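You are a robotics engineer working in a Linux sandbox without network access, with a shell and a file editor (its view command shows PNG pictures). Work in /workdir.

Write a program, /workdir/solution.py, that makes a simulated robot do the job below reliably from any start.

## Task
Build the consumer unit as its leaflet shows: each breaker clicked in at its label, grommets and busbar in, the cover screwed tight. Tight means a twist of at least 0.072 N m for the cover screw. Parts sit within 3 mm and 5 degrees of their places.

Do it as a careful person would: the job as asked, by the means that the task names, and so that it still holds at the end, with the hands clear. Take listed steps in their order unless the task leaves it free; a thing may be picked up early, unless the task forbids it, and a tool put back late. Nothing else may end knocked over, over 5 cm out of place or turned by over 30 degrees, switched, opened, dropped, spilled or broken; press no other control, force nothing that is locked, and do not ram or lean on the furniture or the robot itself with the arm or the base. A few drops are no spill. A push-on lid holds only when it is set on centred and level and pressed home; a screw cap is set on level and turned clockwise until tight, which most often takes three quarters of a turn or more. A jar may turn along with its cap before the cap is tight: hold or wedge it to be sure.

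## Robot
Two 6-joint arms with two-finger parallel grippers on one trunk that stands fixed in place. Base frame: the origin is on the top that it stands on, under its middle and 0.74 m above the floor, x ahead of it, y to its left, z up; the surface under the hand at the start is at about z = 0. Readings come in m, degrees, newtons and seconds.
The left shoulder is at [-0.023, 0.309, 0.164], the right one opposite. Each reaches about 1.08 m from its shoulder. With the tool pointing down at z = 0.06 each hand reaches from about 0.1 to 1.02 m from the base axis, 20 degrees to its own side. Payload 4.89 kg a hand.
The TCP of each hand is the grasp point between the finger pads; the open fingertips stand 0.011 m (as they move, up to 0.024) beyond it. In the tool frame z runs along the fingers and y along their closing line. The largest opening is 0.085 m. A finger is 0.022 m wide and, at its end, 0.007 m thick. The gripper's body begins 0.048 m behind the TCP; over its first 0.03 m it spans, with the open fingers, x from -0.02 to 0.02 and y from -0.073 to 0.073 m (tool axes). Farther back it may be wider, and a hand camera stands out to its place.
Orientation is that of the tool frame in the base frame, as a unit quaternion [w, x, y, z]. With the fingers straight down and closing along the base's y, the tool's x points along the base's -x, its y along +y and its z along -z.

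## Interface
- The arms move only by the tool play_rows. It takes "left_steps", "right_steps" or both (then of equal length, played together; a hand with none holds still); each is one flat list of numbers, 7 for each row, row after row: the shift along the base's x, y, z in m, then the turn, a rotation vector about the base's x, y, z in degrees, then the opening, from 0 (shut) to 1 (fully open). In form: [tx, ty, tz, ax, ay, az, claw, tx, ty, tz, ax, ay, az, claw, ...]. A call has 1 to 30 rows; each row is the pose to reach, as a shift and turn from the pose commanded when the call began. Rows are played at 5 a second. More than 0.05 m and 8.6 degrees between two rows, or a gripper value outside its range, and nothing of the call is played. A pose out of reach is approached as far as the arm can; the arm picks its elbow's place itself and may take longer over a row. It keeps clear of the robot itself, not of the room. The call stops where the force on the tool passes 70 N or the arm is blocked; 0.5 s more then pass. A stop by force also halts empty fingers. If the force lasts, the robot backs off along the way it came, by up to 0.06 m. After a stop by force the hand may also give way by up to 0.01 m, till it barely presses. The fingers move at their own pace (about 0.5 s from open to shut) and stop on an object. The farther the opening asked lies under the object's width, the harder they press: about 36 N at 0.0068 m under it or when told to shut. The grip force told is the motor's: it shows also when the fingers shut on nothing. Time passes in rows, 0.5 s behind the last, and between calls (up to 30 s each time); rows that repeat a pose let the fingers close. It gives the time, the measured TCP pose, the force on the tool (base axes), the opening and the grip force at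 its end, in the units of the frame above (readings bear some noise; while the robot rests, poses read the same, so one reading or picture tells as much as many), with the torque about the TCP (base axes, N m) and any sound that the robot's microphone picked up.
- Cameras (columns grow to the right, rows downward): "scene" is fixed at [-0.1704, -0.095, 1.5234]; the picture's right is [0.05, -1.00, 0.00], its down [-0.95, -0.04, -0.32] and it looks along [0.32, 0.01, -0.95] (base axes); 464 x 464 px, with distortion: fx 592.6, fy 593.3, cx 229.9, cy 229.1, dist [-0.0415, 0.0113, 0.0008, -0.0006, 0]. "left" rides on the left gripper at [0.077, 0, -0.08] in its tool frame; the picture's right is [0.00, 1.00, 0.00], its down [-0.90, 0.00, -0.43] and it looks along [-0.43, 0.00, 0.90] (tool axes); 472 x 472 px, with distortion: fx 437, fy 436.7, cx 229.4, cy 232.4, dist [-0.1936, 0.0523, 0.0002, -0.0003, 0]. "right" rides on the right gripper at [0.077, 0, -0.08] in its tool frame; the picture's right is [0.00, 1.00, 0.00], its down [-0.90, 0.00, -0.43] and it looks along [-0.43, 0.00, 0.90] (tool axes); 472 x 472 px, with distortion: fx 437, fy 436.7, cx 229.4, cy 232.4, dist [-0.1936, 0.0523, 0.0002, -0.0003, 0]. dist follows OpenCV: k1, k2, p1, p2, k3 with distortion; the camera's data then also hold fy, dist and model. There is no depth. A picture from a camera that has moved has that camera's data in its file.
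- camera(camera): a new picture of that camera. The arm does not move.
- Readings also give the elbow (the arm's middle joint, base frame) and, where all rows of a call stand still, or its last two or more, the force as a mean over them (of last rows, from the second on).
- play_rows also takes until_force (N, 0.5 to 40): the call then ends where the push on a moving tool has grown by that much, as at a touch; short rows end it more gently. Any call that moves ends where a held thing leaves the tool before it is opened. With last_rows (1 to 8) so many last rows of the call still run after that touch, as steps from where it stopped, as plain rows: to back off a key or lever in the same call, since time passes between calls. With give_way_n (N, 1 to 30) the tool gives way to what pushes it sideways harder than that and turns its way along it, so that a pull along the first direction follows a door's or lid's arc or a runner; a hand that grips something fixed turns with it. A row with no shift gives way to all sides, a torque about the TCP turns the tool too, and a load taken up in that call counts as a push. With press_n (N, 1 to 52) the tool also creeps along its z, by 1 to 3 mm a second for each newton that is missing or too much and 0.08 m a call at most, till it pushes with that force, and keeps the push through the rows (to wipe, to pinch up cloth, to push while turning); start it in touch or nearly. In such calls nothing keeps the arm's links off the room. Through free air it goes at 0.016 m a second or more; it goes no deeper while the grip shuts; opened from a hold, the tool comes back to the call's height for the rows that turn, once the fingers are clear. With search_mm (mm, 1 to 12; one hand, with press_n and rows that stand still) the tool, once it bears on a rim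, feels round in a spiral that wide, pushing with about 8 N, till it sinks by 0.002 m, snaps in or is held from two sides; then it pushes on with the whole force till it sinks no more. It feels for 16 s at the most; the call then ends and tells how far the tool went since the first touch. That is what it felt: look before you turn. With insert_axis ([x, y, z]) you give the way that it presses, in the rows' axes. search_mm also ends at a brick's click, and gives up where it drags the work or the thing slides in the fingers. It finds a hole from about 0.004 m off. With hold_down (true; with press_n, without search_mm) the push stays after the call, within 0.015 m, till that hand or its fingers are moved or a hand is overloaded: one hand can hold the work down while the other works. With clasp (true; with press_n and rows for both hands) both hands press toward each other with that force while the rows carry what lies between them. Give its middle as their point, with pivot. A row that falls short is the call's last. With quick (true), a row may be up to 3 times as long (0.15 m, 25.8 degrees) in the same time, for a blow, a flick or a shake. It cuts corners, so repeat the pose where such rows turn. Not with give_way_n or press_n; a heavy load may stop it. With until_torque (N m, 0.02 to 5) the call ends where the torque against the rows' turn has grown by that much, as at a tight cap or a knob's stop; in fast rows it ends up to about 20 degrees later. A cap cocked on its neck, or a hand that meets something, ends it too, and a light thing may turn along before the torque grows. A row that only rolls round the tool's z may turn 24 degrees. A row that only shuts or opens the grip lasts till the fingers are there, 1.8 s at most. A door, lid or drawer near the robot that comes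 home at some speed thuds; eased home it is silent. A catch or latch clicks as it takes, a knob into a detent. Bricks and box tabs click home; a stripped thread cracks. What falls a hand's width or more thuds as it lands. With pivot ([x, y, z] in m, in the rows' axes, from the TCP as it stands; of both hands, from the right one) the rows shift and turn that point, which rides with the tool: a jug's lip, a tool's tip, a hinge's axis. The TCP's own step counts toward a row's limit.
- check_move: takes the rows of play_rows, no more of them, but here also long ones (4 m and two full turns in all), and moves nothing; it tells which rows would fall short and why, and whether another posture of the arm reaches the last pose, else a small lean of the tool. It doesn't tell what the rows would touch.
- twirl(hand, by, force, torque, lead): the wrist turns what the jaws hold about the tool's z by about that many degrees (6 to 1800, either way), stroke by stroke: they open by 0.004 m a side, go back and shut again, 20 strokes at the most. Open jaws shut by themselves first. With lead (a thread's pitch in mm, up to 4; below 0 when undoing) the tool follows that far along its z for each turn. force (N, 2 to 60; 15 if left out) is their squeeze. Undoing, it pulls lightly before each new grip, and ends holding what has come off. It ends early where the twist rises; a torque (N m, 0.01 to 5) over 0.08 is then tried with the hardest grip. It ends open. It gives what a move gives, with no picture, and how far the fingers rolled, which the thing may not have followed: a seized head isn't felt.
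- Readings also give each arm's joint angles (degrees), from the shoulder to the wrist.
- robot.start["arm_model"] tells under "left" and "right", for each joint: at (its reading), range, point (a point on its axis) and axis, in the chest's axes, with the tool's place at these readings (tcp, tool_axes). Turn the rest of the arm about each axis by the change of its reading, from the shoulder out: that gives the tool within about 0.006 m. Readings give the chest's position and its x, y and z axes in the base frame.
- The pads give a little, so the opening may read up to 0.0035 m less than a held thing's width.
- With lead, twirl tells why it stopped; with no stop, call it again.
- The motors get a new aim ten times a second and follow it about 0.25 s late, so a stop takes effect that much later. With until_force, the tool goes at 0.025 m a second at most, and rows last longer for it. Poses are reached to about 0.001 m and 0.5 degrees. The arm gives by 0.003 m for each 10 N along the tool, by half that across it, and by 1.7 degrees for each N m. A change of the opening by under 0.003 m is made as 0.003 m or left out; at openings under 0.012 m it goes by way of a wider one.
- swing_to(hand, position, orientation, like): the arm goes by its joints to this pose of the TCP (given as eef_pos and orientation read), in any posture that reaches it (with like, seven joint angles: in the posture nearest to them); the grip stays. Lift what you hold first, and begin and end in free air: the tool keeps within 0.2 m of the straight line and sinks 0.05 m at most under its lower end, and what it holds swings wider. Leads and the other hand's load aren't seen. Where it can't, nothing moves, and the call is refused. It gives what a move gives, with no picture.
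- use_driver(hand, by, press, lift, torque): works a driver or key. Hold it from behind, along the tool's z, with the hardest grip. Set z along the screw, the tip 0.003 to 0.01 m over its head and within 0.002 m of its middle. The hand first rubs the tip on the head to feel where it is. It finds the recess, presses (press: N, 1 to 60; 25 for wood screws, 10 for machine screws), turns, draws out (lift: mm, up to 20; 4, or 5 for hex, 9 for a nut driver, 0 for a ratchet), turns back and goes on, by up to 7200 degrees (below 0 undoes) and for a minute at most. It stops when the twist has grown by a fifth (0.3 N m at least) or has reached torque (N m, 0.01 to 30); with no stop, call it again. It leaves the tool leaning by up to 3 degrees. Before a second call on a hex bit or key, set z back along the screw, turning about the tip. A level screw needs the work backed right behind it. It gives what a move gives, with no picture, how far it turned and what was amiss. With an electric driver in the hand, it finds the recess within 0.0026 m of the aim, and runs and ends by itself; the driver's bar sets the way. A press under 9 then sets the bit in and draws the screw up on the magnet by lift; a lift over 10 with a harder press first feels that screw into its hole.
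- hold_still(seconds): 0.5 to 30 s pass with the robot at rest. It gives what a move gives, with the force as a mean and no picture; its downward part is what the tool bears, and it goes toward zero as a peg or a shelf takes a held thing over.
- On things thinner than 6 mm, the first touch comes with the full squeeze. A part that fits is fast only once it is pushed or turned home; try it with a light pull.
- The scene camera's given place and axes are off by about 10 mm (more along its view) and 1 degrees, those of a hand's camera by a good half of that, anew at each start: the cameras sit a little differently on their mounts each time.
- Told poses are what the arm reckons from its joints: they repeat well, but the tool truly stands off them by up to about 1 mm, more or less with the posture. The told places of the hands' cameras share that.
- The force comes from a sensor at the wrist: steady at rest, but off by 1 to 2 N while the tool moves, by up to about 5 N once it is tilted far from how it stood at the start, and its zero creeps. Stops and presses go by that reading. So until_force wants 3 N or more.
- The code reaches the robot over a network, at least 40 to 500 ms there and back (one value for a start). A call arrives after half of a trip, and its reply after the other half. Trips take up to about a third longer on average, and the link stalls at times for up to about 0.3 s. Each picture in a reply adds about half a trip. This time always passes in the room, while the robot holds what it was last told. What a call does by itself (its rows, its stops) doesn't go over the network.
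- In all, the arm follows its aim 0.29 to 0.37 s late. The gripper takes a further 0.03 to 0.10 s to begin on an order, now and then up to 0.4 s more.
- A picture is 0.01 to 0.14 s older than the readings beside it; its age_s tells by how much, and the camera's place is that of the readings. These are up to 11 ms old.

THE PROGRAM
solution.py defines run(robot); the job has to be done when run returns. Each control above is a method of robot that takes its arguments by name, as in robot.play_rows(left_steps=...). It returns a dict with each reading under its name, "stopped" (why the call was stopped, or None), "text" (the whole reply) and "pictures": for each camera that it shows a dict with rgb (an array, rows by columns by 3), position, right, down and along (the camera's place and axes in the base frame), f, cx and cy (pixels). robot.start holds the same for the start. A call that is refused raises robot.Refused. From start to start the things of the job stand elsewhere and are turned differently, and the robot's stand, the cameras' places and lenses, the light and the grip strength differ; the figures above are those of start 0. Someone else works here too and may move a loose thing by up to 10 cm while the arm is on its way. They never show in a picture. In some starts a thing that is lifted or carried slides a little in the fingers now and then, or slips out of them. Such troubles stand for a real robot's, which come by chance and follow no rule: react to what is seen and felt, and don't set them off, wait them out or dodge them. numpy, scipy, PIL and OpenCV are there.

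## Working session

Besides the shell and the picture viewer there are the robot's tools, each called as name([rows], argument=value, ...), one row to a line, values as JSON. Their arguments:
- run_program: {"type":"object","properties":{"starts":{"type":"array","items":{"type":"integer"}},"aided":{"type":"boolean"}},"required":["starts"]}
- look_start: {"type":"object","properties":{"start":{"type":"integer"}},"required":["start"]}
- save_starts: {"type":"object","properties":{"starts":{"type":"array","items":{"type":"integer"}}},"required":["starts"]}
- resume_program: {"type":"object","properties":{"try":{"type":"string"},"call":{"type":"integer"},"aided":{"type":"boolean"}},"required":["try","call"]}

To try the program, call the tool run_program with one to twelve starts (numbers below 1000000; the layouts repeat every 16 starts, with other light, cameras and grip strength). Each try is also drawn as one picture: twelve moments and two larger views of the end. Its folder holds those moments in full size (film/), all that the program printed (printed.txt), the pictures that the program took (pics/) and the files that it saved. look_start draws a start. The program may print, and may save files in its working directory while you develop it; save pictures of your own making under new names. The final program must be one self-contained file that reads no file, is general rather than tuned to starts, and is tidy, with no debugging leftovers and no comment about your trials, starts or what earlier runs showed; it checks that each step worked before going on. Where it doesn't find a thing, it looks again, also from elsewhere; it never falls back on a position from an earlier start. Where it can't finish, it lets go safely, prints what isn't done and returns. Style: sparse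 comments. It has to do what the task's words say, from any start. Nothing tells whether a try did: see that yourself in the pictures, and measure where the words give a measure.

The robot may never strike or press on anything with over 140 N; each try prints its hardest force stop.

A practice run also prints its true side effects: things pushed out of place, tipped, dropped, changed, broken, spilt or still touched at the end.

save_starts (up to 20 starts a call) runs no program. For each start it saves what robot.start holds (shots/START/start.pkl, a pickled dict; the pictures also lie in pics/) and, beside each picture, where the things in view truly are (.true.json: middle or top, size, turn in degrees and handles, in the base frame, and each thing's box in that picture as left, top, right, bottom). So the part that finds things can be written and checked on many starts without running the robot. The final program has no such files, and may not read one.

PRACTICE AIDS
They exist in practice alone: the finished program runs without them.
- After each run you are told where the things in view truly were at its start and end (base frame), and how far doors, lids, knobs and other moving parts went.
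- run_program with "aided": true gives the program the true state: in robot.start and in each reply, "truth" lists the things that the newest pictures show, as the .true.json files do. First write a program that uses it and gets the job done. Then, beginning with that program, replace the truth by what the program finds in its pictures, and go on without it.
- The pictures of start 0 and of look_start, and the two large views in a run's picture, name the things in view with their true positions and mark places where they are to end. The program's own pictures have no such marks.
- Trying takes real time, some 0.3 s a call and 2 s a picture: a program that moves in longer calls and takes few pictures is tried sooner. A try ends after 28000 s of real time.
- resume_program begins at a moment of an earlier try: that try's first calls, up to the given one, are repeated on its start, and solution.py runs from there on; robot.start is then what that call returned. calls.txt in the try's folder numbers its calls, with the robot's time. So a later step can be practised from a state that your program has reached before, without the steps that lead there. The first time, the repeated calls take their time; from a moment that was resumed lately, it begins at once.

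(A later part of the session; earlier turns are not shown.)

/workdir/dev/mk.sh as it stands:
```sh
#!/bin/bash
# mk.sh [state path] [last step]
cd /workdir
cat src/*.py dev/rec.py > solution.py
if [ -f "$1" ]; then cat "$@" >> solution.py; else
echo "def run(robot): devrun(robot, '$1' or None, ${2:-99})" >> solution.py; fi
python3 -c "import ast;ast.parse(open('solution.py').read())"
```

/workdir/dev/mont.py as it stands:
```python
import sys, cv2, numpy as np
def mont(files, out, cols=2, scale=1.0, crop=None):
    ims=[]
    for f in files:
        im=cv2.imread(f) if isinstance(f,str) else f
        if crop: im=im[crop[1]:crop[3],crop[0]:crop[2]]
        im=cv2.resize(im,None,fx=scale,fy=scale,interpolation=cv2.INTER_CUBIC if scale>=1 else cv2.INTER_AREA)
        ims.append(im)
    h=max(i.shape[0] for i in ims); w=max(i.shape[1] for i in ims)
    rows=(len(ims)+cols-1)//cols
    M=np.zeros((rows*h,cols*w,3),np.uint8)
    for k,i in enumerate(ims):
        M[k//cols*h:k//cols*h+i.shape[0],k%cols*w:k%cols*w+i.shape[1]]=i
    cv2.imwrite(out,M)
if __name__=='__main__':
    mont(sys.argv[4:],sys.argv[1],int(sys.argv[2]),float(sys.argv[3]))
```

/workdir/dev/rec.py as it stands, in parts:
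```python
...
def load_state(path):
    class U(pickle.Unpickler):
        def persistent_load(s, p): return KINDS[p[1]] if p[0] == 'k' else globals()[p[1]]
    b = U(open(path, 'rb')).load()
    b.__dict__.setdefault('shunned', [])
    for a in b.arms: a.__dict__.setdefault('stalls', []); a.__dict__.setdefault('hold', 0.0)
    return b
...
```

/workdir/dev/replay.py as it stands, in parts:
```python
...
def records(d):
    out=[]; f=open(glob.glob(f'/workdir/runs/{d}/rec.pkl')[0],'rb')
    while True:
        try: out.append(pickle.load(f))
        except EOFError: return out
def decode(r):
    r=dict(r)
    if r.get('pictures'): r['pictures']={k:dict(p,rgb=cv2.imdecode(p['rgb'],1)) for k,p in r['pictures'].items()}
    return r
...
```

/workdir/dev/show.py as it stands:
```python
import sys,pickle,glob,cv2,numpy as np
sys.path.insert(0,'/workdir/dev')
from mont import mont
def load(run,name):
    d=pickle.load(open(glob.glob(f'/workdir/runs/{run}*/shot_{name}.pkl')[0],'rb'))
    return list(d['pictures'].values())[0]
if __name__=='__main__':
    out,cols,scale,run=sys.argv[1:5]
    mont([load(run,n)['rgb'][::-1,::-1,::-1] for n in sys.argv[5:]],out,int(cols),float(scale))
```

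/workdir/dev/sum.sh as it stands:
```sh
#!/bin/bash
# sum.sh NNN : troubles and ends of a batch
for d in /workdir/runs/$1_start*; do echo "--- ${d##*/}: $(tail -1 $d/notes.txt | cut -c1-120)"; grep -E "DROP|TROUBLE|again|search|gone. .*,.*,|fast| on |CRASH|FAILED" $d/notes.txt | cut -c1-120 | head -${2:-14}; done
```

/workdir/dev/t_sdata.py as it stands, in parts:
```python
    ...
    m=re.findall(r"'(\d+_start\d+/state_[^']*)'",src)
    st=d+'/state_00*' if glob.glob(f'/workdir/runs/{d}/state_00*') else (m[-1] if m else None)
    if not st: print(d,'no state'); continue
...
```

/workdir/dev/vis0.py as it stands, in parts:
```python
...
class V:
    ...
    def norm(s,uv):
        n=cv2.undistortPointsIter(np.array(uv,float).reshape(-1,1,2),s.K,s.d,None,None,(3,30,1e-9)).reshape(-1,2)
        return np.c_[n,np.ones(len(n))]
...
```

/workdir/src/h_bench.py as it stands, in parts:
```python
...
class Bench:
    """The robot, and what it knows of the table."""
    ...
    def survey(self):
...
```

```bash
cd /workdir && cat dev/drops.py dev/t_b1.py dev/t_32.py dev/ins.py; sed -n 1,200p src/b_shapes.py
```

```text
from ins import *
import re
np.set_printoptions(suppress=True,precision=3,linewidth=170)
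TN={'grommet':'cable grommet','busbar':'comb busbar','cover':'consumer unit cover','screw':'cover screw'}
def events(pattern):
    """(run, call, part name, state path, calls of the search's first views)"""
    for d in sorted(glob.glob('/workdir/runs/'+pattern)):
        if not os.path.exists(d+'/notes.txt'): continue
        L=open(d+'/notes.txt').read().split('\n')
        for i,l in enumerate(L):
            m=re.match(r'(\d+) TROUBLE the (.*) slipped',l)
            if m and m[2]!='screw':
                c=int(m[1]); end=next((int(x.split()[0]) for x in L[i+1:] if re.match(r'\d+ (plan|==)',x)),10**6)
                st=max((s for s in glob.glob(d+'/state_*') if int(s.split('_')[-1][:-4])<c),key=lambda s:int(s.split('_')[-1][:-4]),default=None)
                if st: yield d.split('/')[-1],c,m[2],st[len('/workdir/runs/'):],end
def scene(ev):
    d,c,name,st,end=ev
    b,V=rviews(d,st); views=[v for k,v in V.items() if c<k<=end][:9]
    recs=records(d); n0=int(open(f'/workdir/runs/{d}/log.txt').readline().split()[0])-1
    arm=b.arms[HANDS.index(next(k[:-6] for k in recs[c-n0][1] if k.endswith('_steps')))]; arm.read(recs[c-n0][2])
    cands=[t for t in b.named(name) if not t.done]; tn=TN.get(name,name)
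    seen={tuple(np.round(t['centre'],3)):t for v in views for t in v.truth or [] if t['name']==tn}
    last=max((v for k,v in V.items() if k<c),key=lambda v:v.call)
    part=min(cands,key=lambda t:np.linalg.norm(t.middle-(last.tool[:3,3] if np.linalg.norm(last.tool[:2,3]-b.box.T[:2,3])>.12 else t.middle)))
    rest=[t for t in b.named(name) if t is not part]
    true=[t for t in seen.values() if all(np.linalg.norm(t['centre']-o.middle)>.008 for o in rest)]
    true=min(true,key=lambda t:np.linalg.norm(np.array(t['centre'])[:2]-arm.T[:2,3]),default=None)
    return b,part,views,arm.T,true
if __name__=='__main__':
    out=[]
    for ev in events(sys.argv[1]):
        b,part,views,T,true=scene(ev)
        print(ev[0],ev[1],ev[2],len(views),true and ((carry(inv(b.box.T),true['centre'])/MM).round(),true['yaw'],true['tilt']),flush=True)
from drops import *
def fall(shape,T,known):
    balls=moved(T,part_balls(shape)); S=Solids(known)
    for z in np.arange(0,balls[:,2].min(),.001):
        if S.gaps(balls-[0,0,z,0]).min()<-.0015: return shift(z=.002-z)@T
    return shift(z=-balls[:,2].min())@T
def feats(shape,T,views,others):
    L,C=[],[]
    for view in views:
        uv=view.project(carry(T,shape.corners)); low,high=np.maximum(uv.min(0),2),np.minimum(uv.max(0),view.size-3)
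        if (high-low<6).any(): continue
        step=max(1,math.sqrt((high-low).prod()/1500))
        uv=np.stack(np.meshgrid(*(np.arange(a,b,step) for a,b in zip(low,high))),-1).reshape(-1,2)
        eye,rays=view.T[:3,3],view.rays(uv); depth,piece,_=shape.cast(carry(inv(T),eye),rays@T[:3,:3])
        k=(piece>=0)&(shape.paint[piece]==shape.paint[0]); 
        if not k.any(): continue
        k[k]=view.sees(eye+rays[k]*depth[k,None],others)
        if not k.any(): continue
        c=np.log(view.sample(uv[k])[:,0]+8)-np.median(np.log(view.rgb[::6,::6].reshape(-1,3)+8),0)
        L.append(c.mean(1)); C.append(np.linalg.norm(c[:,[0,2]]-c[:,[1]],axis=1))
    if not L: return 'none'
    L,C=np.concatenate(L),np.concatenate(C)
    return 'lum %s chroma>.2 %.2f'%(np.percentile(L,[15,50,85]).round(2),(C>.2).mean())
evs=list(events(sys.argv[1]))[int(sys.argv[2])::2]
for ev in evs:
    b,part,views,tool,true=scene(ev)
    if not true or part.name=='cover': continue
    known=b.besides(part)+b.stands; kind=part.kind; g=[g for g in kind.grips if g.final][0]
    middle=tool[:3,3]*[1,1,0]+.03*Z; n=min(len(views),6); vs=views[:n]; reach=.16 if n==3 else .23
    hints=b.slots()
    if n>4: hints+=[(kind,T) for T in fallen_poses(kind.plain,*loose_edges(vs,middle,reach,known),known)]
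    S=Survey(vs,middle[:2]-reach,middle[:2]+reach); S.forget(known)
    best=S.pick_out([(kind,kind.plain,kind.rests,3)],known,True,hints)
    print(ev[0][4:],ev[1],ev[2],n)
    for s,t in best:
        ok=np.linalg.norm(t.middle-true['centre'])<.008
        if s>.42 or ok: print('   ','TRUE ' if ok else 'false','%.2f'%s,t.middle.round(2),feats(t.shape,t.T,vs,known),flush=True)
from ins import *
np.set_printoptions(suppress=True,precision=3,linewidth=170)
d=sys.argv[1]
recs=records(d)
class R:
    start=decode(recs[0][2]); k=0
    class Refused(Exception): pass
    def __getattr__(s,n):
        def f(**kw):
            s.k+=1; assert recs[s.k][0]==n,(s.k,n,recs[s.k][0]); return decode(recs[s.k][2])
        return f
import ins, lib
b=Bench(R())
old=Bench.take_stock
def ts(self,survey,k):
    old(self,survey,k); print(k,[p.name for p in self.lost],[(t.name,t.middle) for t in self.things if t.name in('rack','foreign','holder','busbar','grommet')])
    tr={(t['name'],tuple(t['centre'])):t for n,kw,r in recs for t in r.get('truth') or [] if 'centre' in t}
    t=[t for t in tr.values() if 'busbar' in t['name']][0]; print(t)
    for a in (0,180):
        T=pose(np.array(t['centre'])*[1,1,0],rz(97+a))
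        T,s,c=fit(BUSBAR,T,survey.views,reaches=(5,3,2,2),others=self.things); print(s,c,T[:3,3])
    for sc,T in survey.sweep(BUSBAR,pose(),4,taken=self.things): print(sc,T[:3,3],heading(T[:3,0]))
    if k==2:
        T=fit(BUSBAR,pose(np.array(t['centre'])*[1,1,0],rz(97)),survey.views,others=self.things)[0]
        ims=[draw(v,[(BUSBAR,T)],others=self.things,size=300) for v in survey.views if len(Edges(BUSBAR,T,v,self.things))>20]
        ims=ims[:15]
        while len(ims)%5: ims.append(0*ims[0])
        cv2.imwrite('/workdir/v/a.png',np.vstack([np.hstack(ims[i:i+5]) for i in range(0,len(ims),5)]))
Bench.take_stock=ts
try: b.survey()
except Trouble as e: print(e)
from t_det import *
def run_views(d,state='survey'):
    b=load_state(sorted(glob.glob(f'/workdir/runs/{d}/state_{state}_*.pkl'))[0]); b2,vs=views_of(d)
    for a,a2 in zip(b.arms,b2.arms): a2.mount[:]=a.mount; a2.box=a.box
    return b,{v.call:v for v in vs}
def rviews(d,state):
    """views of any run (also resumed), with mounts from a saved state; keyed by call number"""
    b=load_state(glob.glob('/workdir/runs/'+state)[0]); recs=records(d); V={}
    try: n0=int(open(glob.glob(f'/workdir/runs/{d}/log.txt')[0]).readline().split()[0])-1
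    except Exception: n0=0
    for k,(n,kw,r) in enumerate(recs):
        if 'left_eef_pos' in r:
            for a in b.arms: a.read(r)
        if n=='camera':
            a=b.arms[HANDS.index(kw['camera'])]
            class Rb: camera=staticmethod(lambda camera,r=r:decode(r))
            b.robot=Rb; v=a.look(); v.arm=a; v.call=k+n0; v.tool=a.T; v.gap=a.gap; v.truth=r.get('truth'); V[v.call]=v
    return b,V
def bgr(v,gam=.8): return (255*(np.clip(v.rgb,0,255)[...,::-1]/255)**gam).astype(np.uint8)


# ---------------------------------------------------------------- shapes (sizes in mm)

PAINT = {
    "white": (225, 222, 215), "black": (45, 45, 45), "grey": (105, 105, 108), "steel": (150, 148, 145),
    "wood": (205, 165, 110), "copper": (175, 105, 55), "red": (190, 35, 35), "orange": (225, 105, 35),
    "yellow": (230, 185, 40), "green": (35, 140, 65), "blue": (40, 85, 175), "purple": (110, 65, 160),
}


def box(paint, x, y, z, rounded=False, solid=True):
    """A block or an upright cylinder; a side is a (low, high) pair or a half width."""
    ends = np.array([sorted(s) if isinstance(s, tuple) else (-s, s) for s in (x, y, z)], float) * MM
    return ends[:, 0], ends[:, 1], paint, rounded, solid


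def rod(paint, x, y, r, z, solid=True):
    return box(paint, (x - r, x + r), (y - r, y + r), z, True, solid)


def patch(paint, x, y, z):
    return box(paint, x, y, (z - 0.4, z + 0.02), solid=False)


def spot(paint, x, y, r, z):
    return rod(paint, x, y, r, (z - 0.4, z + 0.02), solid=False)


class Shape:
    def __init__(self, pieces, step=3.0):
        self.lo, self.hi = np.array([p[0] for p in pieces]), np.array([p[1] for p in pieces])
        self.colour = np.array([PAINT[p[2]] for p in pieces], float)
        self.paint = np.array([list(PAINT).index(p[2]) for p in pieces])
        self.round = np.array([p[3] for p in pieces])
        self.solid = np.array([p[4] for p in pieces])
        self.mid, self.half = (self.lo + self.hi) / 2, (self.hi - self.lo) / 2
        self.bounds = np.array([self.lo.min(0), self.hi.max(0)])
        self.centre = self.bounds.mean(0)
        self.corners = np.array([c for k in np.flatnonzero(self.solid)
                                 for c in itertools.product(*zip(self.lo[k], self.hi[k]))])
        self.step = step * MM
        self.points, self.tangents = self.trace_edges()

    def paint_at(self, points):
        d = np.abs(points[:, None] - self.mid)
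        in_circle = np.hypot(d[..., 0], d[..., 1]) < self.half[:, 0]
        inside = (d < self.half).all(-1) & (in_circle | ~self.round)
        last = len(self.lo) - 1 - inside[:, ::-1].argmax(1)
        return np.where(inside.any(1), self.paint[last], -1)

    def trace_edges(self):
        """Points on the creases and paint borders, with their directions."""
        rows = []
        for mid, half, rounded in zip(self.mid, self.half, self.round):
            if rounded:
                for a in np.linspace(0, 360, max(10, int(9 * half[0] / self.step)), endpoint=False):
                    R = rz(a)
                    rows += [(mid + half[0] * R[:, 0] + s * half[2] * Z, R[:, 1], R[:, 0], Z) for s in (-1, 1)]
                continue
            for t, u, v in ((X, Y, Z), (Y, Z, X), (Z, X, Y)):
                length = 2 * half @ t
                n = max(1, round(length / self.step)) if length > 1.5 * MM else 0
                rows += [(mid + ((k + 0.5) / n - 0.5) * length * t + (a * u + b * v) * half, t, u, v)
                         for k in range(n) for a in (-1, 1) for b in (-1, 1)]
        P, T, U, V = np.array(rows).transpose(1, 0, 2)
        around = np.array([self.paint_at(P + 0.15 * MM * (a * U + b * V))
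                           for a, b in ((1, 1), (1, -1), (-1, -1), (-1, 1))])
        filled = (around >= 0).sum(0)
        top = np.sort(around, 0)
        real = (filled % 2 == 1) | ((filled == 2) & (top[2] != top[3]))
        _, first = np.unique(np.round(np.c_[P / (0.2 * MM), np.abs(T)][real]), axis=0, return_index=True)
        return P[real][first], T[real][first]

    def outline(self, eye):
        """The edge points, and the sides of the cylinders as seen from eye."""
        P, T = [self.points], [self.tangents]
        for k in np.flatnonzero(self.round & (self.half[:, 2] > MM)):
            side = unit(np.cross(Z, eye - self.mid[k])) * self.half[k, 0]
            n = max(2, round(2 * self.half[k, 2] / self.step))
            axis = self.mid[k] + np.outer((2 * np.arange(n) + 1) / n - 1, Z * self.half[k, 2])
            P += [axis + side, axis - side]
            T += [np.tile(Z, (2 * n, 1))]
        return np.concatenate(P), np.concatenate(T)

    def cast(self, eye, rays):
        """For each ray: how far it gets (in ray lengths), the piece it meets and that face's axis."""
        rays = np.where(np.abs(rays) < 1e-9, 1e-9, rays)[:, None]
        a, b = (self.lo - eye) / rays, (self.hi - eye) / rays
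        near, far = np.minimum(a, b), np.maximum(a, b)
        if self.round.any():
            o, d = (eye - self.mid[self.round])[:, :2], rays[..., :2]
            dd, od = (d * d).sum(-1), (o * d).sum(-1)
            disc = od ** 2 - dd * ((o * o).sum(-1) - self.half[self.round, 0] ** 2)
            root = np.where(disc > 0, np.sqrt(np.abs(disc)), -dd)
            near[:, self.round, :2] = ((-od - root) / dd)[..., None]
            far[:, self.round, :2] = ((-od + root) / dd)[..., None]
        enter = near.max(-1)
        enter = np.where((enter < far.min(-1)) & (enter > 0), enter, np.inf)
        piece = enter.argmin(1)
        n = np.arange(len(piece))
        return enter[n, piece], np.where(np.isfinite(enter[n, piece]), piece, -1), near[n, piece].argmax(-1)


class Thing:
    def __init__(self, name, shape, T):
        self.name, self.shape, self.T = name, shape, T

    @property
    def middle(self):
        return carry(self.T, self.shape.centre)


# Each part's frame is the one it has in the finished unit: x along the rail, y to the far wall, z up.

def breaker_shape(ways, paint):
    w = 9 * ways - 0.25
    pieces = [box("white", w, 41, (4.5, 45.5)), box("white", w, 22.1, (45.5, 70.7))]
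    pieces += [box("white", w, (s * 17.7, s * 41), (0, 4.5)) for s in (-1, 1)]
    if paint:
        pieces += [patch(paint, w - 1.5, (-19, 1), 70.7), box(paint, w - 2.5, (-14.6, -8.2), (70.7, 80))]
        for x in (np.arange(ways) - (ways - 1) / 2) * 18:
            pieces += [spot("black", x, s * 29.3, 2.8, 45.8) for s in (-1, 1)]
            pieces += [patch("black", (x - 3.7, x + 3.7), (-36.7, -33.3), 45.5)]
    return Shape(pieces)


def base_shape():
    far = (72, 74.9)
    pieces = [box("wood", 135.8, 84.9, (0, 11.3)), box("white", 115.9, 74.9, (11.3, 14.2)),
              box("white", 115.9, (-74.9, -72), (14.2, 82)), box("white", 115.9, far, (14.2, 54)),
              box("steel", 90.3, 17.3, (14.2, 21.7))]
    for s in (-1, 1):
        pieces += [box("white", (s * 113, s * 115.9), 74.9, (14.2, 82)),
                   box("white", (s * 90.3, s * 115.9), 10, (14.2, 82)), spot("black", s * 104, 0, 2.5, 82),
                   box("white", (s * 14.1, s * 45.9), far, (54, 82)),
                   box("white", (s * 74.1, s * 115.9), far, (54, 82)),
                   box("green" if s > 0 else "blue", (s * 18, s * 98.5), (-69, -57), (14.2, 21)),
                   box("wood", (s * 19, s * 97.5), (-67, -59), (21, 28.5))]
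    pieces += [patch("grey", (k * 25 - 6, k * 25 + 6), 2.5, 21.7) for k in range(-3, 4)]
    return Shape(pieces, 6)


def cover_shape():
    pieces = []
    for s in (-1, 1):
        pieces += [box("white", 115.9, (s * 23.3, s * 74.8), (0, 2.6)),
                   box("white", (s * 90.7, s * 115.9), 23.3, (0, 2.6)),
                   box("white", 86.9, (s * 31.4, s * 42.5), (2.6, 17.8)), spot("black", s * 104, 0, 2.9, 2.6)]
    return Shape(pieces + [patch("yellow", (-52, 92), (-68.9, -49), 2.6)], 6)


BASE, COVER = base_shape(), cover_shape()
GROMMET = Shape([box("black", 13.7, 1.8, (3, 30.2))]
                + [box("black", 17, (s * 1.8, s * 4.5), (0, 30.2)) for s in (-1, 1)], 2)
BUSBAR = Shape([box("grey", 52.8, 4.4, (9.5, 13.9)), box("grey", 10.7, 4, (13.9, 26.6))]
               + [box("copper", (x - 3, x + 3), 1, (0, 9.5)) for x in range(-45, 46, 18)], 2.5)
SCREW = Shape([rod("steel", 0, 0, 4.4, (0, 3.8)), rod("steel", 0, 0, 2.3, (-14, 0))], 1.2)
RACK = Shape([box("wood", 170, 16, (0, 14)), patch("copper", (45.5, 154.5), 2.2, 14)]
             + [patch("copper", (x - 18, x + 18), 5, 14) for x in (-140, -80, -20)], 6)
HOLDER = Shape([box("wood", 39.8, 13.9, (0, 16))] + [spot("black", x, 0, 2.5, 16) for x in (-20, 20)], 4)
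BLOCK = Shape([box("wood", 52.4, 35, (0, 69.9)), spot("black", 0, 0, 4, 69.9)], 5)
DRIVER = Shape([rod("steel", 0, 0, 3.2, (0, 90)), rod("black", 0, 0, 12, (90, 114)), box("red", 3.9, (-31, 20), (98.3, 106)),
                box("black", 21.1, 12.8, (126, 191)), box("yellow", 19.8, 19.8, (114, 219.2)),
                patch("black", 5.1, 1, 219.2), patch("black", 1, 5.1, 219.2)], 3)
LEAFLET = Shape([box("white", 210.5, (0, 312), (-3, 0))], 10)
LEAFLET_BULK = Shape([box("white", 213, (-5, 318), (-190, 0))], 1000)
```

```bash
cd /workdir && export OMP_NUM_THREADS=1 OPENBLAS_NUM_THREADS=1 && cat dev/lib.py | head -30 && cat > dev/t_sv.py <<'E'
from ins import *
np.set_printoptions(suppress=True,precision=3,linewidth=170)
for d in sys.argv[1:]:
    recs=records(d)
    class R:
        start=decode(recs[0][2]); k=0
        class Refused(Exception): pass
        def __getattr__(s,n):
            def f(**kw):
                s.k+=1; assert recs[s.k][0]==n,(s.k,n,recs[s.k][0]); return decode(recs[s.k][2])
            return f
    r=R(); b=Bench(r); st=glob.glob(f'/workdir/runs/{d}/state_00*')[0]; old=load_state(st)
    try:
        b.survey()
        bad=[(t.name,t.middle) for t in old.things if not any(u.name==t.name and np.linalg.norm(u.middle-t.middle)<.002 for u in b.things)]
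        print(d,r.k,st[-8:],len(b.things),len(old.things),bad,b.labels==old.labels,flush=True)
    except Exception as e: print(d,'ERR',repr(e),[p.name for p in b.lost],flush=True)
E
cd dev; ls ../runs | grep -E '^0(29|30|33)' | tr '\n' ' '; (time python3 t_sv.py $(ls ../runs | grep -E '^030')) > /tmp/o1 2>&1 & python3 t_sv.py $(ls ../runs | grep -E '^029') > /tmp/o2 2>&1; wait; cat /tmp/o1 /tmp/o2
```

```text
import glob,pickle,sys,os
sys.path.insert(0,'/workdir/dev')
for f in sorted(glob.glob('/workdir/src/*.py')): exec(compile(open(f).read(),f,'exec'))
from mont import mont
from show import load
def draw(view,things,scale=3,reach=2,crop=True,others=(),gam=0.8,size=None):
    im=(255*(np.clip(view.rgb,0,255)[...,::-1]/255)**gam).astype(np.uint8)
    pts=[]
    for shape,T in things:
        e=Edges(shape,T,view,others)
        if len(e):
            e.search(T,reach); m,w,_,_=e.match(T,1.6); pts+=list(zip(e.uv,w/e.weight))
    o=np.zeros(2)
    if crop and pts:
        U=np.array([p[0] for p in pts]); c=(U.min(0)+U.max(0))/2; h=(U.max(0)-U.min(0)).max()/2+12
        o=c-h; scale=(size or 450)/(2*h); n=int(size or 450)
    else: n=int(472*scale)
    im=cv2.warpAffine(im,np.array([[scale,0,-o[0]*scale],[0,scale,-o[1]*scale]]),(n,n),flags=cv2.INTER_CUBIC)
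    for uv,w in pts: cv2.circle(im,tuple(int(x) for x in np.round((uv-o)*scale*16)),18,(0,int(255*min(1,2*w)),int(255*min(1,2-2*w))),-1,cv2.LINE_AA,4)
    return im
def note(*a): pass
029_start32 029_start33 029_start36 029_start39 029_start40 029_start41 029_start42 029_start44 030_start18 030_start23 030_start25 030_start27 030_start30 030_start32 030_start39 030_start41 033_start48 033_start49 033_start50 033_start51 033_start52 033_start53 033_start54 033_start56 030_start18 49 0_49.pkl 21 21 [] True
030_start23 53 0_53.pkl 21 21 [] True
030_start25 53 0_53.pkl 21 21 [] True
030_start27 53 0_53.pkl 21 21 [] True
030_start30 54 0_54.pkl 20 20 [] True
030_start32 83 0_83.pkl 21 21 [] True
030_start39 54 0_54.pkl 20 20 [] True
030_start41 53 0_53.pkl 21 21 [] True

real	6m47.762s
user	6m44.511s
sys	0m2.488s
Traceback (most recent call last):
  File "/workdir/dev/t_sv.py", line 12, in <module>
    r=R(); b=Bench(r); st=glob.glob(f'/workdir/runs/{d}/state_00*')[0]; old=load_state(st)
                          ~~~~~~~~~~~~~~~~~~~~~~~~~~~~~~~~~~~~~~~~~^^^
IndexError: list index out of range
```

```bash
cd /workdir && dev/mk.sh
```

```text
(no output)
```

run_program(starts=[57,58,59,60,61,62,63,64], aided=true)

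```text
start 57: the program ran to its end; ended at 1471 s after 529 calls; force stops 0; side effects: none; picture: runs/034_start57/film.png
truly, at the start (base frame, m): comb busbar middle [0.182, -0.067, 0.005], turned 8.0 degrees; cable grommet middle [0.073, 0.223, 0.015], turned -156.0 degrees; cable grommet middle [0.128, 0.14, 0.015], turned -91.0 degrees; cable grommet middle [0.175, 0.071, 0.015], turned -124.0 degrees; consumer unit cover middle [0.378, 0.325, 0.013], turned -85.0 degrees; main switch middle [0.295, -0.41, 0.018], turned 44.0 degrees; earth leakage breaker middle [0.158, -0.141, 0.018], turned -133.0 degrees; oven breaker middle [0.144, -0.228, 0.041], turned -75.0 degrees; hob breaker middle [0.299, -0.155, 0.041], turned -84.0 degrees; socket breaker middle [0.348, -0.307, 0.041], turned -100.0 degrees; fan breaker middle [0.267, -0.227, 0.041], turned -111.0 degrees; lighting breaker middle [0.387, -0.253, 0.041], turned -68.0 degrees; electric cross screwdriver middle [0.508, -0.229, 0.159], turned -71.0 degrees; consumer unit leaflet middle [0.602, 0.105, 0.133], turned -88.0 degrees; tool block middle [0.509, -0.229, 0.035], turned -71.0 degrees; box leaflet middle [0.831, -0.14, 0.133], turned 90.0 degrees
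truly, at the end (base frame, m): consumer unit cover middle [0.355, 0.035, 0.09], turned -90.0 degrees; main switch middle [0.355, 0.107, 0.058], turned -90.0 degrees; earth leakage breaker middle [0.355, 0.071, 0.058], turned -90.0 degrees; oven breaker middle [0.355, 0.044, 0.058], turned -90.0 degrees; hob breaker middle [0.355, 0.026, 0.058], turned -90.0 degrees; socket breaker middle [0.355, 0.008, 0.058], turned -90.0 degrees; fan breaker middle [0.355, -0.01, 0.058], turned -90.0 degrees; lighting breaker middle [0.355, -0.028, 0.058], turned -90.0 degrees; blanking piece middle [0.355, -0.046, 0.053], turned 90.0 degrees; cover screw middle [0.355, -0.069, 0.081], turned -112.0 degrees
truly, parts that move: way bar (green end pushed in: it drives in; red: o slides from -5 (shut) to 5 (open) mm: 5 at the start, 5 to 5 on the way, 5 at the end; electric cross screwdriver shaft turns from 0 (shut) to 360 (open) degrees: 0 at the start, -4672.9 to 0 on the way, -4672.9 at the end

start 58: the program ran to its end; ended at 1490 s after 536 calls; force stops 0; side effects: none; picture: runs/034_start58/film.png
truly, at the start (base frame, m): comb busbar middle [0.16, -0.05, 0.014], turned 83.0 degrees; cable grommet middle [0.12, 0.23, 0.015], turned 90.0 degrees; cable grommet middle [0.11, 0.147, 0.015], turned 113.0 degrees; cable grommet middle [0.247, 0.092, 0.015], turned -47.0 degrees; consumer unit cover middle [0.341, 0.286, 0.013], turned -90.0 degrees; main switch middle [0.09, -0.161, 0.018], turned -116.0 degrees; earth leakage breaker middle [0.252, -0.164, 0.041], turned -163.0 degrees; oven breaker middle [0.189, -0.317, 0.041], turned -96.0 degrees; hob breaker middle [0.387, -0.206, 0.041], turned -110.0 degrees; socket breaker middle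 [0.396, -0.415, 0.041], turned -59.0 degrees; fan breaker middle [0.342, -0.299, 0.041], turned -92.0 degrees; lighting breaker middle [0.266, -0.253, 0.041], turned -101.0 degrees; blanking piece middle [0.266, -0.397, 0.036], turned -78.0 degrees; electric cross screwdriver middle [0.482, -0.29, 0.159], turned -84.0 degrees; consumer unit leaflet middle [0.561, 0.027, 0.133], turned -89.0 degrees; way bar (green end pushed in: it drives in; red: o middle [0.478, -0.291, 0.108], slid to 0.005 (shut -0.005, open 0.005)
truly, at the end (base frame, m): consumer unit cover middle [0.355, -0.015, 0.09], turned -90.0 degrees; main switch middle [0.355, 0.057, 0.058], turned -90.0 degrees; earth leakage breaker middle [0.355, 0.021, 0.058], turned -90.0 degrees; oven breaker middle [0.355, -0.006, 0.058], turned -90.0 degrees; hob breaker middle [0.355, -0.024, 0.058], turned -90.0 degrees; socket breaker middle [0.355, -0.042, 0.058], turned -90.0 degrees; fan breaker middle [0.355, -0.06, 0.058], turned -90.0 degrees; lighting breaker middle [0.355, -0.078, 0.058], turned -90.0 degrees; blanking piece middle [0.355, -0.096, 0.053], turned 90.0 degrees; cover screw middle [0.355, -0.119, 0.081], turned 179.0 degrees
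truly, parts that move: way bar (green end pushed in: it drives in; red: o slides from -5 (shut) to 5 (open) mm: 5 at the start, 5 to 5 on the way, 5 at the end; electric cross screwdriver shaft turns from 0 (shut) to 360 (open) degrees: 0 at the start, 0 to 0 on the way, 0 at the end

start 59: the program ran to its end; ended at 1528 s after 525 calls; force stops 0; side effects: none; picture: runs/034_start59/film.png
truly, at the start (base frame, m): comb busbar middle [0.094, -0.014, 0.014], turned -74.0 degrees; cable grommet middle [0.047, 0.107, 0.015], turned 104.0 degrees; cable grommet middle [0.147, 0.28, 0.015], turned 123.0 degrees; cable grommet middle [0.147, 0.209, 0.015], turned -80.0 degrees; consumer unit cover middle [0.362, 0.267, 0.013], turned -96.0 degrees; main switch middle [0.482, -0.426, 0.018], turned 27.0 degrees; earth leakage breaker middle [0.142, -0.157, 0.018], turned 19.0 degrees; oven breaker middle [0.306, -0.311, 0.041], turned -82.0 degrees; hob breaker middle [0.361, -0.208, 0.041], turned -70.0 degrees; socket breaker middle [0.328, -0.422, 0.041], turned -95.0 degrees; fan breaker middle [0.186, -0.273, 0.041], turned -108.0 degrees; lighting breaker middle [0.392, -0.271, 0.041], turned -89.0 degrees; blanking piece middle [0.186, -0.333, 0.036], turned -109.0 degrees; consumer unit leaflet middle [0.61, 0.075, 0.133], turned -93.0 degrees; electric cross screwdriver middle [0.491, -0.283, 0.159], turned -101.0 degrees; tool block middle [0.492, -0.283, 0.035], turned -101.0 degrees
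truly, at the end (base frame, m): cable grommet middle [0.428, 0.046, 0.067], turned 90.0 degrees; cable grommet middle [0.429, -0.015, 0.067], turned 90.0 degrees; cable grommet middle [0.428, -0.075, 0.067], turned -90.0 degrees; consumer unit cover middle [0.355, -0.015, 0.09], turned -90.0 degrees; main switch middle [0.355, 0.057, 0.058], turned -90.0 degrees; earth leakage breaker middle [0.355, 0.021, 0.058], turned -90.0 degrees; oven breaker middle [0.355, -0.006, 0.058], turned -90.0 degrees; hob breaker middle [0.355, -0.024, 0.058], turned -90.0 degrees; socket breaker middle [0.355, -0.042, 0.058], turned -90.0 degrees; fan breaker middle [0.355, -0.06, 0.058], turned -90.0 degrees; lighting breaker middle [0.355, -0.078, 0.058], turned -90.0 degrees; blanking piece middle [0.355, -0.096, 0.053], turned 90.0 degrees; cover screw middle [0.355, -0.119, 0.081], turned 133.0 degrees; cover screw middle [0.355, 0.089, 0.081], turned -40.0 degrees
truly, parts that move: electric cross screwdriver shaft turns from 0 (shut) to 360 (open) degrees: 0 at the start, 0 to 0 on the way, 0 at the end; way bar (green end pushed in: it drives in; red: o slides from -5 (shut) to 5 (open) mm: 5 at the start, 5 to 5 on the way, 5 at the end

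start 60: the program ran to its end; ended at 1209 s after 470 calls; force stops 0; side effects: none; picture: runs/034_start60/film.png
truly, at the start (base frame, m): comb busbar middle [0.129, -0.042, 0.014], turned -33.0 degrees; cable grommet middle [0.097, 0.177, 0.015], turned -2.0 degrees; cable grommet middle [0.175, 0.155, 0.015], turned -164.0 degrees; cable grommet middle [0.101, 0.025, 0.015], turned -148.0 degrees; consumer unit cover middle [0.373, 0.295, 0.013], turned -108.0 degrees; main switch middle [0.359, -0.318, 0.041], turned -87.0 degrees; earth leakage breaker middle [0.15, -0.212, 0.018], turned 172.0 degrees; hob breaker middle [0.369, -0.203, 0.041], turned -87.0 degrees; socket breaker middle [0.355, -0.419, 0.041], turned -91.0 degrees; fan breaker middle [0.253, -0.274, 0.041], turned -96.0 degrees; lighting breaker middle [0.422, -0.264, 0.041], turned -89.0 degrees; blanking piece middle [0.336, -0.382, 0.036], turned -89.0 degrees; electric cross screwdriver middle [0.523, -0.306, 0.159], turned -94.0 degrees; way bar (green end pushed in: it drives in; red: o middle [0.519, -0.305, 0.108], slid to 0.005 (shut -0.005, open 0.005); consumer unit leaflet middle [0.603, 0.121, 0.133], turned -91.0 degrees; electric cross screwdriver shaft middle [0.524, -0.306, 0.055], turned to 0.0 degrees (shut 0.0, open 360.0)
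truly, at the end (base frame, m): consumer unit cover middle [0.355, -0.015, 0.09], turned -90.0 degrees; main switch middle [0.355, 0.057, 0.058], turned -90.0 degrees; earth leakage breaker middle [0.355, 0.021, 0.058], turned -90.0 degrees; oven breaker middle [0.355, -0.006, 0.058], turned -90.0 degrees; hob breaker middle [0.355, -0.024, 0.058], turned -90.0 degrees; socket breaker middle [0.355, -0.042, 0.058], turned -90.0 degrees; fan breaker middle [0.355, -0.06, 0.058], turned -90.0 degrees; lighting breaker middle [0.355, -0.078, 0.058], turned -90.0 degrees; blanking piece middle [0.355, -0.096, 0.053], turned -90.0 degrees; cover screw middle [0.355, -0.119, 0.081], turned 171.0 degrees
truly, parts that move: way bar (green end pushed in: it drives in; red: o slides from -5 (shut) to 5 (open) mm: 5 at the start, 5 to 5 on the way, 5 at the end; electric cross screwdriver shaft turns from 0 (shut) to 360 (open) degrees: 0 at the start, -4719.2 to 0 on the way, -4719.2 at the end

start 61: the program ran to its end; ended at 1378 s after 480 calls; force stops 0; side effects: none; picture: runs/034_start61/film.png
truly, at the start (base frame, m): comb busbar middle [0.21, -0.021, 0.021], turned -90.0 degrees; cable grommet middle [0.052, 0.154, 0.015], turned -49.0 degrees; cable grommet middle [0.292, 0.17, 0.015], turned 26.0 degrees; cable grommet middle [0.21, 0.1, 0.023], turned -90.0 degrees; consumer unit cover middle [0.415, 0.359, 0.013], turned 7.0 degrees; main switch middle [0.283, -0.449, 0.018], turned -133.0 degrees; earth leakage breaker middle [0.151, -0.184, 0.018], turned -108.0 degrees; oven breaker middle [0.228, -0.316, 0.041], turned -82.0 degrees; hob breaker middle [0.257, -0.184, 0.041], turned -102.0 degrees; socket breaker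 middle [0.353, -0.312, 0.041], turned -103.0 degrees; fan breaker middle [0.258, -0.228, 0.041], turned -89.0 degrees; lighting breaker middle [0.359, -0.204, 0.041], turned -96.0 degrees; cover screw middle [0.093, 0.243, 0.004], turned -157.0 degrees; consumer unit leaflet middle [0.614, 0.015, 0.133], turned -90.0 degrees; electric cross screwdriver middle [0.49, -0.275, 0.159], turned -123.0 degrees; way bar (green end pushed in: it drives in; red: o middle [0.486, -0.273, 0.108], slid to 0.005 (shut -0.005, open 0.005)
truly, at the end (base frame, m): cable grommet middle [0.429, 0.045, 0.067], turned -90.0 degrees; cable grommet middle [0.429, -0.015, 0.067], turned 90.0 degrees; cable grommet middle [0.429, -0.075, 0.067], turned -90.0 degrees; consumer unit cover middle [0.355, -0.015, 0.09], turned -90.0 degrees; main switch middle [0.355, 0.057, 0.058], turned -90.0 degrees; earth leakage breaker middle [0.355, 0.021, 0.058], turned -89.0 degrees; oven breaker middle [0.355, -0.006, 0.058], turned -90.0 degrees; hob breaker middle [0.355, -0.024, 0.058], turned -90.0 degrees; socket breaker middle [0.355, -0.042, 0.058], turned -90.0 degrees; fan breaker middle [0.355, -0.06, 0.058], turned -90.0 degrees; lighting breaker middle [0.355, -0.078, 0.058], turned -90.0 degrees; blanking piece middle [0.355, -0.096, 0.053], turned 90.0 degrees; cover screw middle [0.355, 0.089, 0.081], turned -54.0 degrees
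truly, parts that move: way bar (green end pushed in: it drives in; red: o slides from -5 (shut) to 5 (open) mm: 5 at the start, 5 to 5 on the way, 5 at the end; electric cross screwdriver shaft turns from 0 (shut) to 360 (open) degrees: 0 at the start, 0 to 0 on the way, 0 at the end

start 62: the program ran to its end; ended at 1302 s after 489 calls; force stops 0; side effects: none; picture: runs/034_start62/film.png
truly, at the start (base frame, m): comb busbar middle [0.125, -0.204, 0.014], turned 132.0 degrees; cable grommet middle [0.118, -0.012, 0.015], turned -158.0 degrees; cable grommet middle [0.176, -0.111, 0.015], turned -113.0 degrees; cable grommet middle [0.06, -0.169, 0.015], turned -105.0 degrees; consumer unit cover middle [0.378, 0.077, 0.013], turned 113.0 degrees; main switch middle [0.414, -0.521, 0.041], turned -89.0 degrees; earth leakage breaker middle [0.216, -0.383, 0.018], turned 176.0 degrees; oven breaker middle [0.203, -0.524, 0.041], turned -82.0 degrees; hob breaker middle [0.438, -0.411, 0.041], turned -84.0 degrees; socket breaker middle [0.388, -0.582, 0.041], turned -112.0 degrees; lighting breaker middle [0.362, -0.46, 0.041], turned -96.0 degrees; blanking piece middle [0.246, -0.582, 0.036], turned -92.0 degrees; consumer unit leaflet middle [0.612, -0.16, 0.133], turned -89.0 degrees; air vent middle [0.387, 0.298, 0.052], turned -90.0 degrees
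truly, at the end (base frame, m): consumer unit cover middle [0.355, -0.215, 0.09], turned -90.0 degrees; cover screw middle [0.355, -0.111, 0.081], turned -38.0 degrees
truly, parts that move: way bar (green end pushed in: it drives in; red: o slides from -5 (shut) to 5 (open) mm: 5 at the start, 5 to 5 on the way, 5 at the end; electric cross screwdriver shaft turns from 0 (shut) to 360 (open) degrees: 0 at the start, -4652.8 to 0 on the way, -4652.8 at the end

start 63: the program ran to its end; ended at 1277 s after 443 calls; force stops 0; side effects: none; picture: runs/034_start63/film.png
truly, at the start (base frame, m): comb busbar middle [0.187, -0.122, 0.014], turned -179.0 degrees; cable grommet middle [0.077, 0.11, 0.015], turned 39.0 degrees; cable grommet middle [0.131, 0.148, 0.015], turned 77.0 degrees; cable grommet middle [0.111, 0.058, 0.015], turned -94.0 degrees; consumer unit cover middle [0.355, 0.27, 0.013], turned -90.0 degrees; main switch middle [0.359, -0.322, 0.041], turned -94.0 degrees; earth leakage breaker middle [0.031, -0.141, 0.018], turned -66.0 degrees; oven breaker middle [0.143, -0.272, 0.041], turned -69.0 degrees; hob breaker middle [0.495, -0.175, 0.041], turned -89.0 degrees; socket breaker middle [0.255, -0.414, 0.041], turned -81.0 degrees; fan breaker middle [0.269, -0.196, 0.041], turned -106.0 degrees; lighting breaker middle [0.381, -0.22, 0.041], turned -94.0 degrees; blanking piece middle [0.213, -0.36, 0.036], turned -81.0 degrees; electric cross screwdriver middle [0.517, -0.307, 0.159], turned -112.0 degrees; consumer unit leaflet middle [0.564, 0.064, 0.133], turned -91.0 degrees; tool block middle [0.518, -0.307, 0.035], turned -112.0 degrees
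truly, at the end (base frame, m): cable grommet middle [0.429, 0.045, 0.067], turned 90.0 degrees; cable grommet middle [0.429, -0.075, 0.067], turned 90.0 degrees; cable grommet middle [0.429, -0.015, 0.067], turned -90.0 degrees; consumer unit cover middle [0.355, -0.015, 0.09], turned -90.0 degrees; main switch middle [0.355, 0.057, 0.058], turned -90.0 degrees; earth leakage breaker middle [0.355, 0.021, 0.058], turned -90.0 degrees; oven breaker middle [0.355, -0.006, 0.058], turned -90.0 degrees; hob breaker middle [0.355, -0.024, 0.058], turned -90.0 degrees; socket breaker middle [0.355, -0.042, 0.058], turned -90.0 degrees; fan breaker middle [0.355, -0.06, 0.058], turned -90.0 degrees; lighting breaker middle [0.355, -0.078, 0.058], turned -90.0 degrees; blanking piece middle [0.355, -0.096, 0.053], turned 90.0 degrees; cover screw middle [0.355, -0.119, 0.081], turned 137.0 degrees; cover screw middle [0.355, 0.089, 0.081], turned -37.0 degrees
truly, parts that move: way bar (green end pushed in: it drives in; red: o slides from -5 (shut) to 5 (open) mm: 5 at the start, 5 to 5 on the way, 5 at the end; electric cross screwdriver shaft turns from 0 (shut) to 360 (open) degrees: 0 at the start, 0 to 0 on the way, 0 at the end

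start 64: the program ran to its end; ended at 1218 s after 430 calls; force stops 0; side effects: none; picture: runs/034_start64/film.png
truly, at the start (base frame, m): comb busbar middle [0.121, 0.03, 0.014], turned 97.0 degrees; cable grommet middle [0.248, 0.208, 0.015], turned -46.0 degrees; cable grommet middle [0.084, 0.134, 0.015], turned -62.0 degrees; cable grommet middle [0.175, 0.102, 0.015], turned 36.0 degrees; consumer unit cover middle [0.376, 0.268, 0.013], turned -92.0 degrees; main switch middle [0.485, -0.407, 0.018], turned 166.0 degrees; earth leakage breaker middle [0.183, -0.152, 0.018], turned 86.0 degrees; oven breaker middle [0.184, -0.325, 0.041], turned -94.0 degrees; hob breaker middle [0.436, -0.18, 0.041], turned -83.0 degrees; socket breaker middle [0.371, -0.32, 0.041], turned -82.0 degrees; fan breaker middle [0.188, -0.236, 0.041], turned -96.0 degrees; lighting breaker middle [0.303, -0.24, 0.041], turned -104.0 degrees; blanking piece middle [0.235, -0.376, 0.036], turned -106.0 degrees; electric cross screwdriver middle [0.492, -0.271, 0.159], turned -72.0 degrees; way bar (green end pushed in: it drives in; red: o middle [0.488, -0.273, 0.108], slid to 0.005 (shut -0.005, open 0.005); electric cross screwdriver shaft middle [0.493, -0.271, 0.055], turned to 0.0 degrees (shut 0.0, open 360.0)
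truly, at the end (base frame, m): consumer unit cover middle [0.355, -0.015, 0.09], turned -90.0 degrees; main switch middle [0.355, 0.057, 0.058], turned -90.0 degrees; earth leakage breaker middle [0.355, 0.021, 0.058], turned -90.0 degrees; oven breaker middle [0.355, -0.006, 0.058], turned -90.0 degrees; hob breaker middle [0.355, -0.024, 0.058], turned -90.0 degrees; socket breaker middle [0.355, -0.042, 0.058], turned -90.0 degrees; fan breaker middle [0.355, -0.06, 0.058], turned -90.0 degrees; lighting breaker middle [0.355, -0.078, 0.058], turned -90.0 degrees; blanking piece middle [0.355, -0.096, 0.053], turned -90.0 degrees; cover screw middle [0.176, 0.471, 0.003], turned -19.0 degrees; cover screw middle [0.131, 0.235, 0.003], turned 109.0 degrees
truly, parts that move: way bar (green end pushed in: it drives in; red: o slides from -5 (shut) to 5 (open) mm: 5 at the start, 5 to 5 on the way, 5 at the end; electric cross screwdriver shaft turns from 0 (shut) to 360 (open) degrees: 0 at the start, 0 to 0.1 on the way, 0.1 at the end
FAILED screw 1 no hand can get at the screw
```

```bash
cd /workdir && dev/sum.sh 034 12; tail -12 runs/034_start64/notes.txt | cut -c1-140
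```

```text
--- 034_start57: 527 == DONE 1464 951 122 371
86 search [-0.49, 0.45, 0.34] [1.6, 0.7, 1.0]
352 TROUBLE the fingers missed the screw
436 TROUBLE the fingers missed the screw
455 search 3 [] [0.15, 0.29, 0.0] [-0.98, 0.0, 0.18]
--- 034_start58: 534 == DONE 1483 977 128 379
288 search [0.27, 2.93, -0.63] [-3.0, 0.9, -0.2]
324 search [-1.3, 2.7, 5.8] [0.7, -0.8, -1.0]
330 search [0.0, -3.3, 5.2] [0.4, 0.0, 2.7]
336 search [0.9, -5.1, -0.7] [-1.0, 0.3, 1.3]
352 TROUBLE the screw has moved
430 TROUBLE the screw slipped
444 search 3 [] [0.09, 0.15, 0.0] [-0.98, 0.0, 0.18]
--- 034_start59: 523 == DONE 1520 979 132 403
376 search [0.3, 4.7, -0.1] [0.4, -1.1, -0.7]
--- 034_start60: 468 == DONE 1202 852 114 377
162 TROUBLE can't see how the earth leakage breaker is held
174 search 3 [] [0.16, -0.17, 0.04] [-0.0, 0.0, 1.0]
212 TROUBLE the oven breaker slipped
213 again the oven breaker slipped
219 search 3 [] [0.16, -0.17, 0.04] [0.01, -0.0, 1.0]
323 search [0.07, 2.69, 0.13] [-1.5, -0.1, -1.9]
383 TROUBLE the screw slipped
--- 034_start61: 478 == DONE 1370 923 110 377
86 search [-0.21, -1.35, -0.26] [-0.1, 0.2, 1.4]
178 TROUBLE the earth leakage breaker slipped
185 search 3 [] [0.14, -0.2, 0.04] [0.0, -0.0, 1.0]
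346 search [-0.3, -3.7, 0.1] [0.2, -0.5, -1.9]
--- 034_start62: 487 == DONE 1295 893 115 378
118 search [-0.76, -0.51, -0.25] [5.7, -0.3, 1.3]
146 TROUBLE something is in the way of the earth leakage breaker
153 search 3 [] [0.22, -0.35, 0.02] [1.0, 0.0, -0.01]
370 search [-1.15, 0.41, -0.07] [0.8, 0.3, -1.0]
--- 034_start63: 441 == DONE 1269 863 116 368
--- 034_start64: 429 == FAILED screw 1 no hand can get at the screw
135 TROUBLE there is no free way for the right arm
135 TROUBLE there is no free way for the right arm
339 TROUBLE the blanking piece slipped
345 search 3 [] [0.31, -0.24, 0.04] [0.0, -0.0, 1.0]
411 TROUBLE the right hand fell short
419 TROUBLE the right hand fell short
428 TROUBLE the left hand fell short
429 == FAILED screw 1 no hand can get at the screw
418    free 0.73
418 locate screw 0.72 [-0.8, 0.4, 0.0] 0.0 
419 STALL [65.8, 63.9, 41.6, 105.7, 60.0, 90.2] [65.9, 64.3, 41.4, 105.7, 60.0, 90.0]
419 TROUBLE the right hand fell short
420 plan screw left False 8.63 0.5
424    free 0.83
424 locate screw 0.79 [0.0, 0.0, 0.0] 0.0 
427    free 0.82
427 locate screw 0.81 [-0.2, 0.6, 0.0] 0.0 
428 STALL [1.1, 6.5, 152.9, 113.0, 134.0, -33.5] [0.4, 6.4, 153.5, 114.2, 134.2, -34.3]
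428 TROUBLE the left hand fell short
429 == FAILED screw 1 no hand can get at the screw
```

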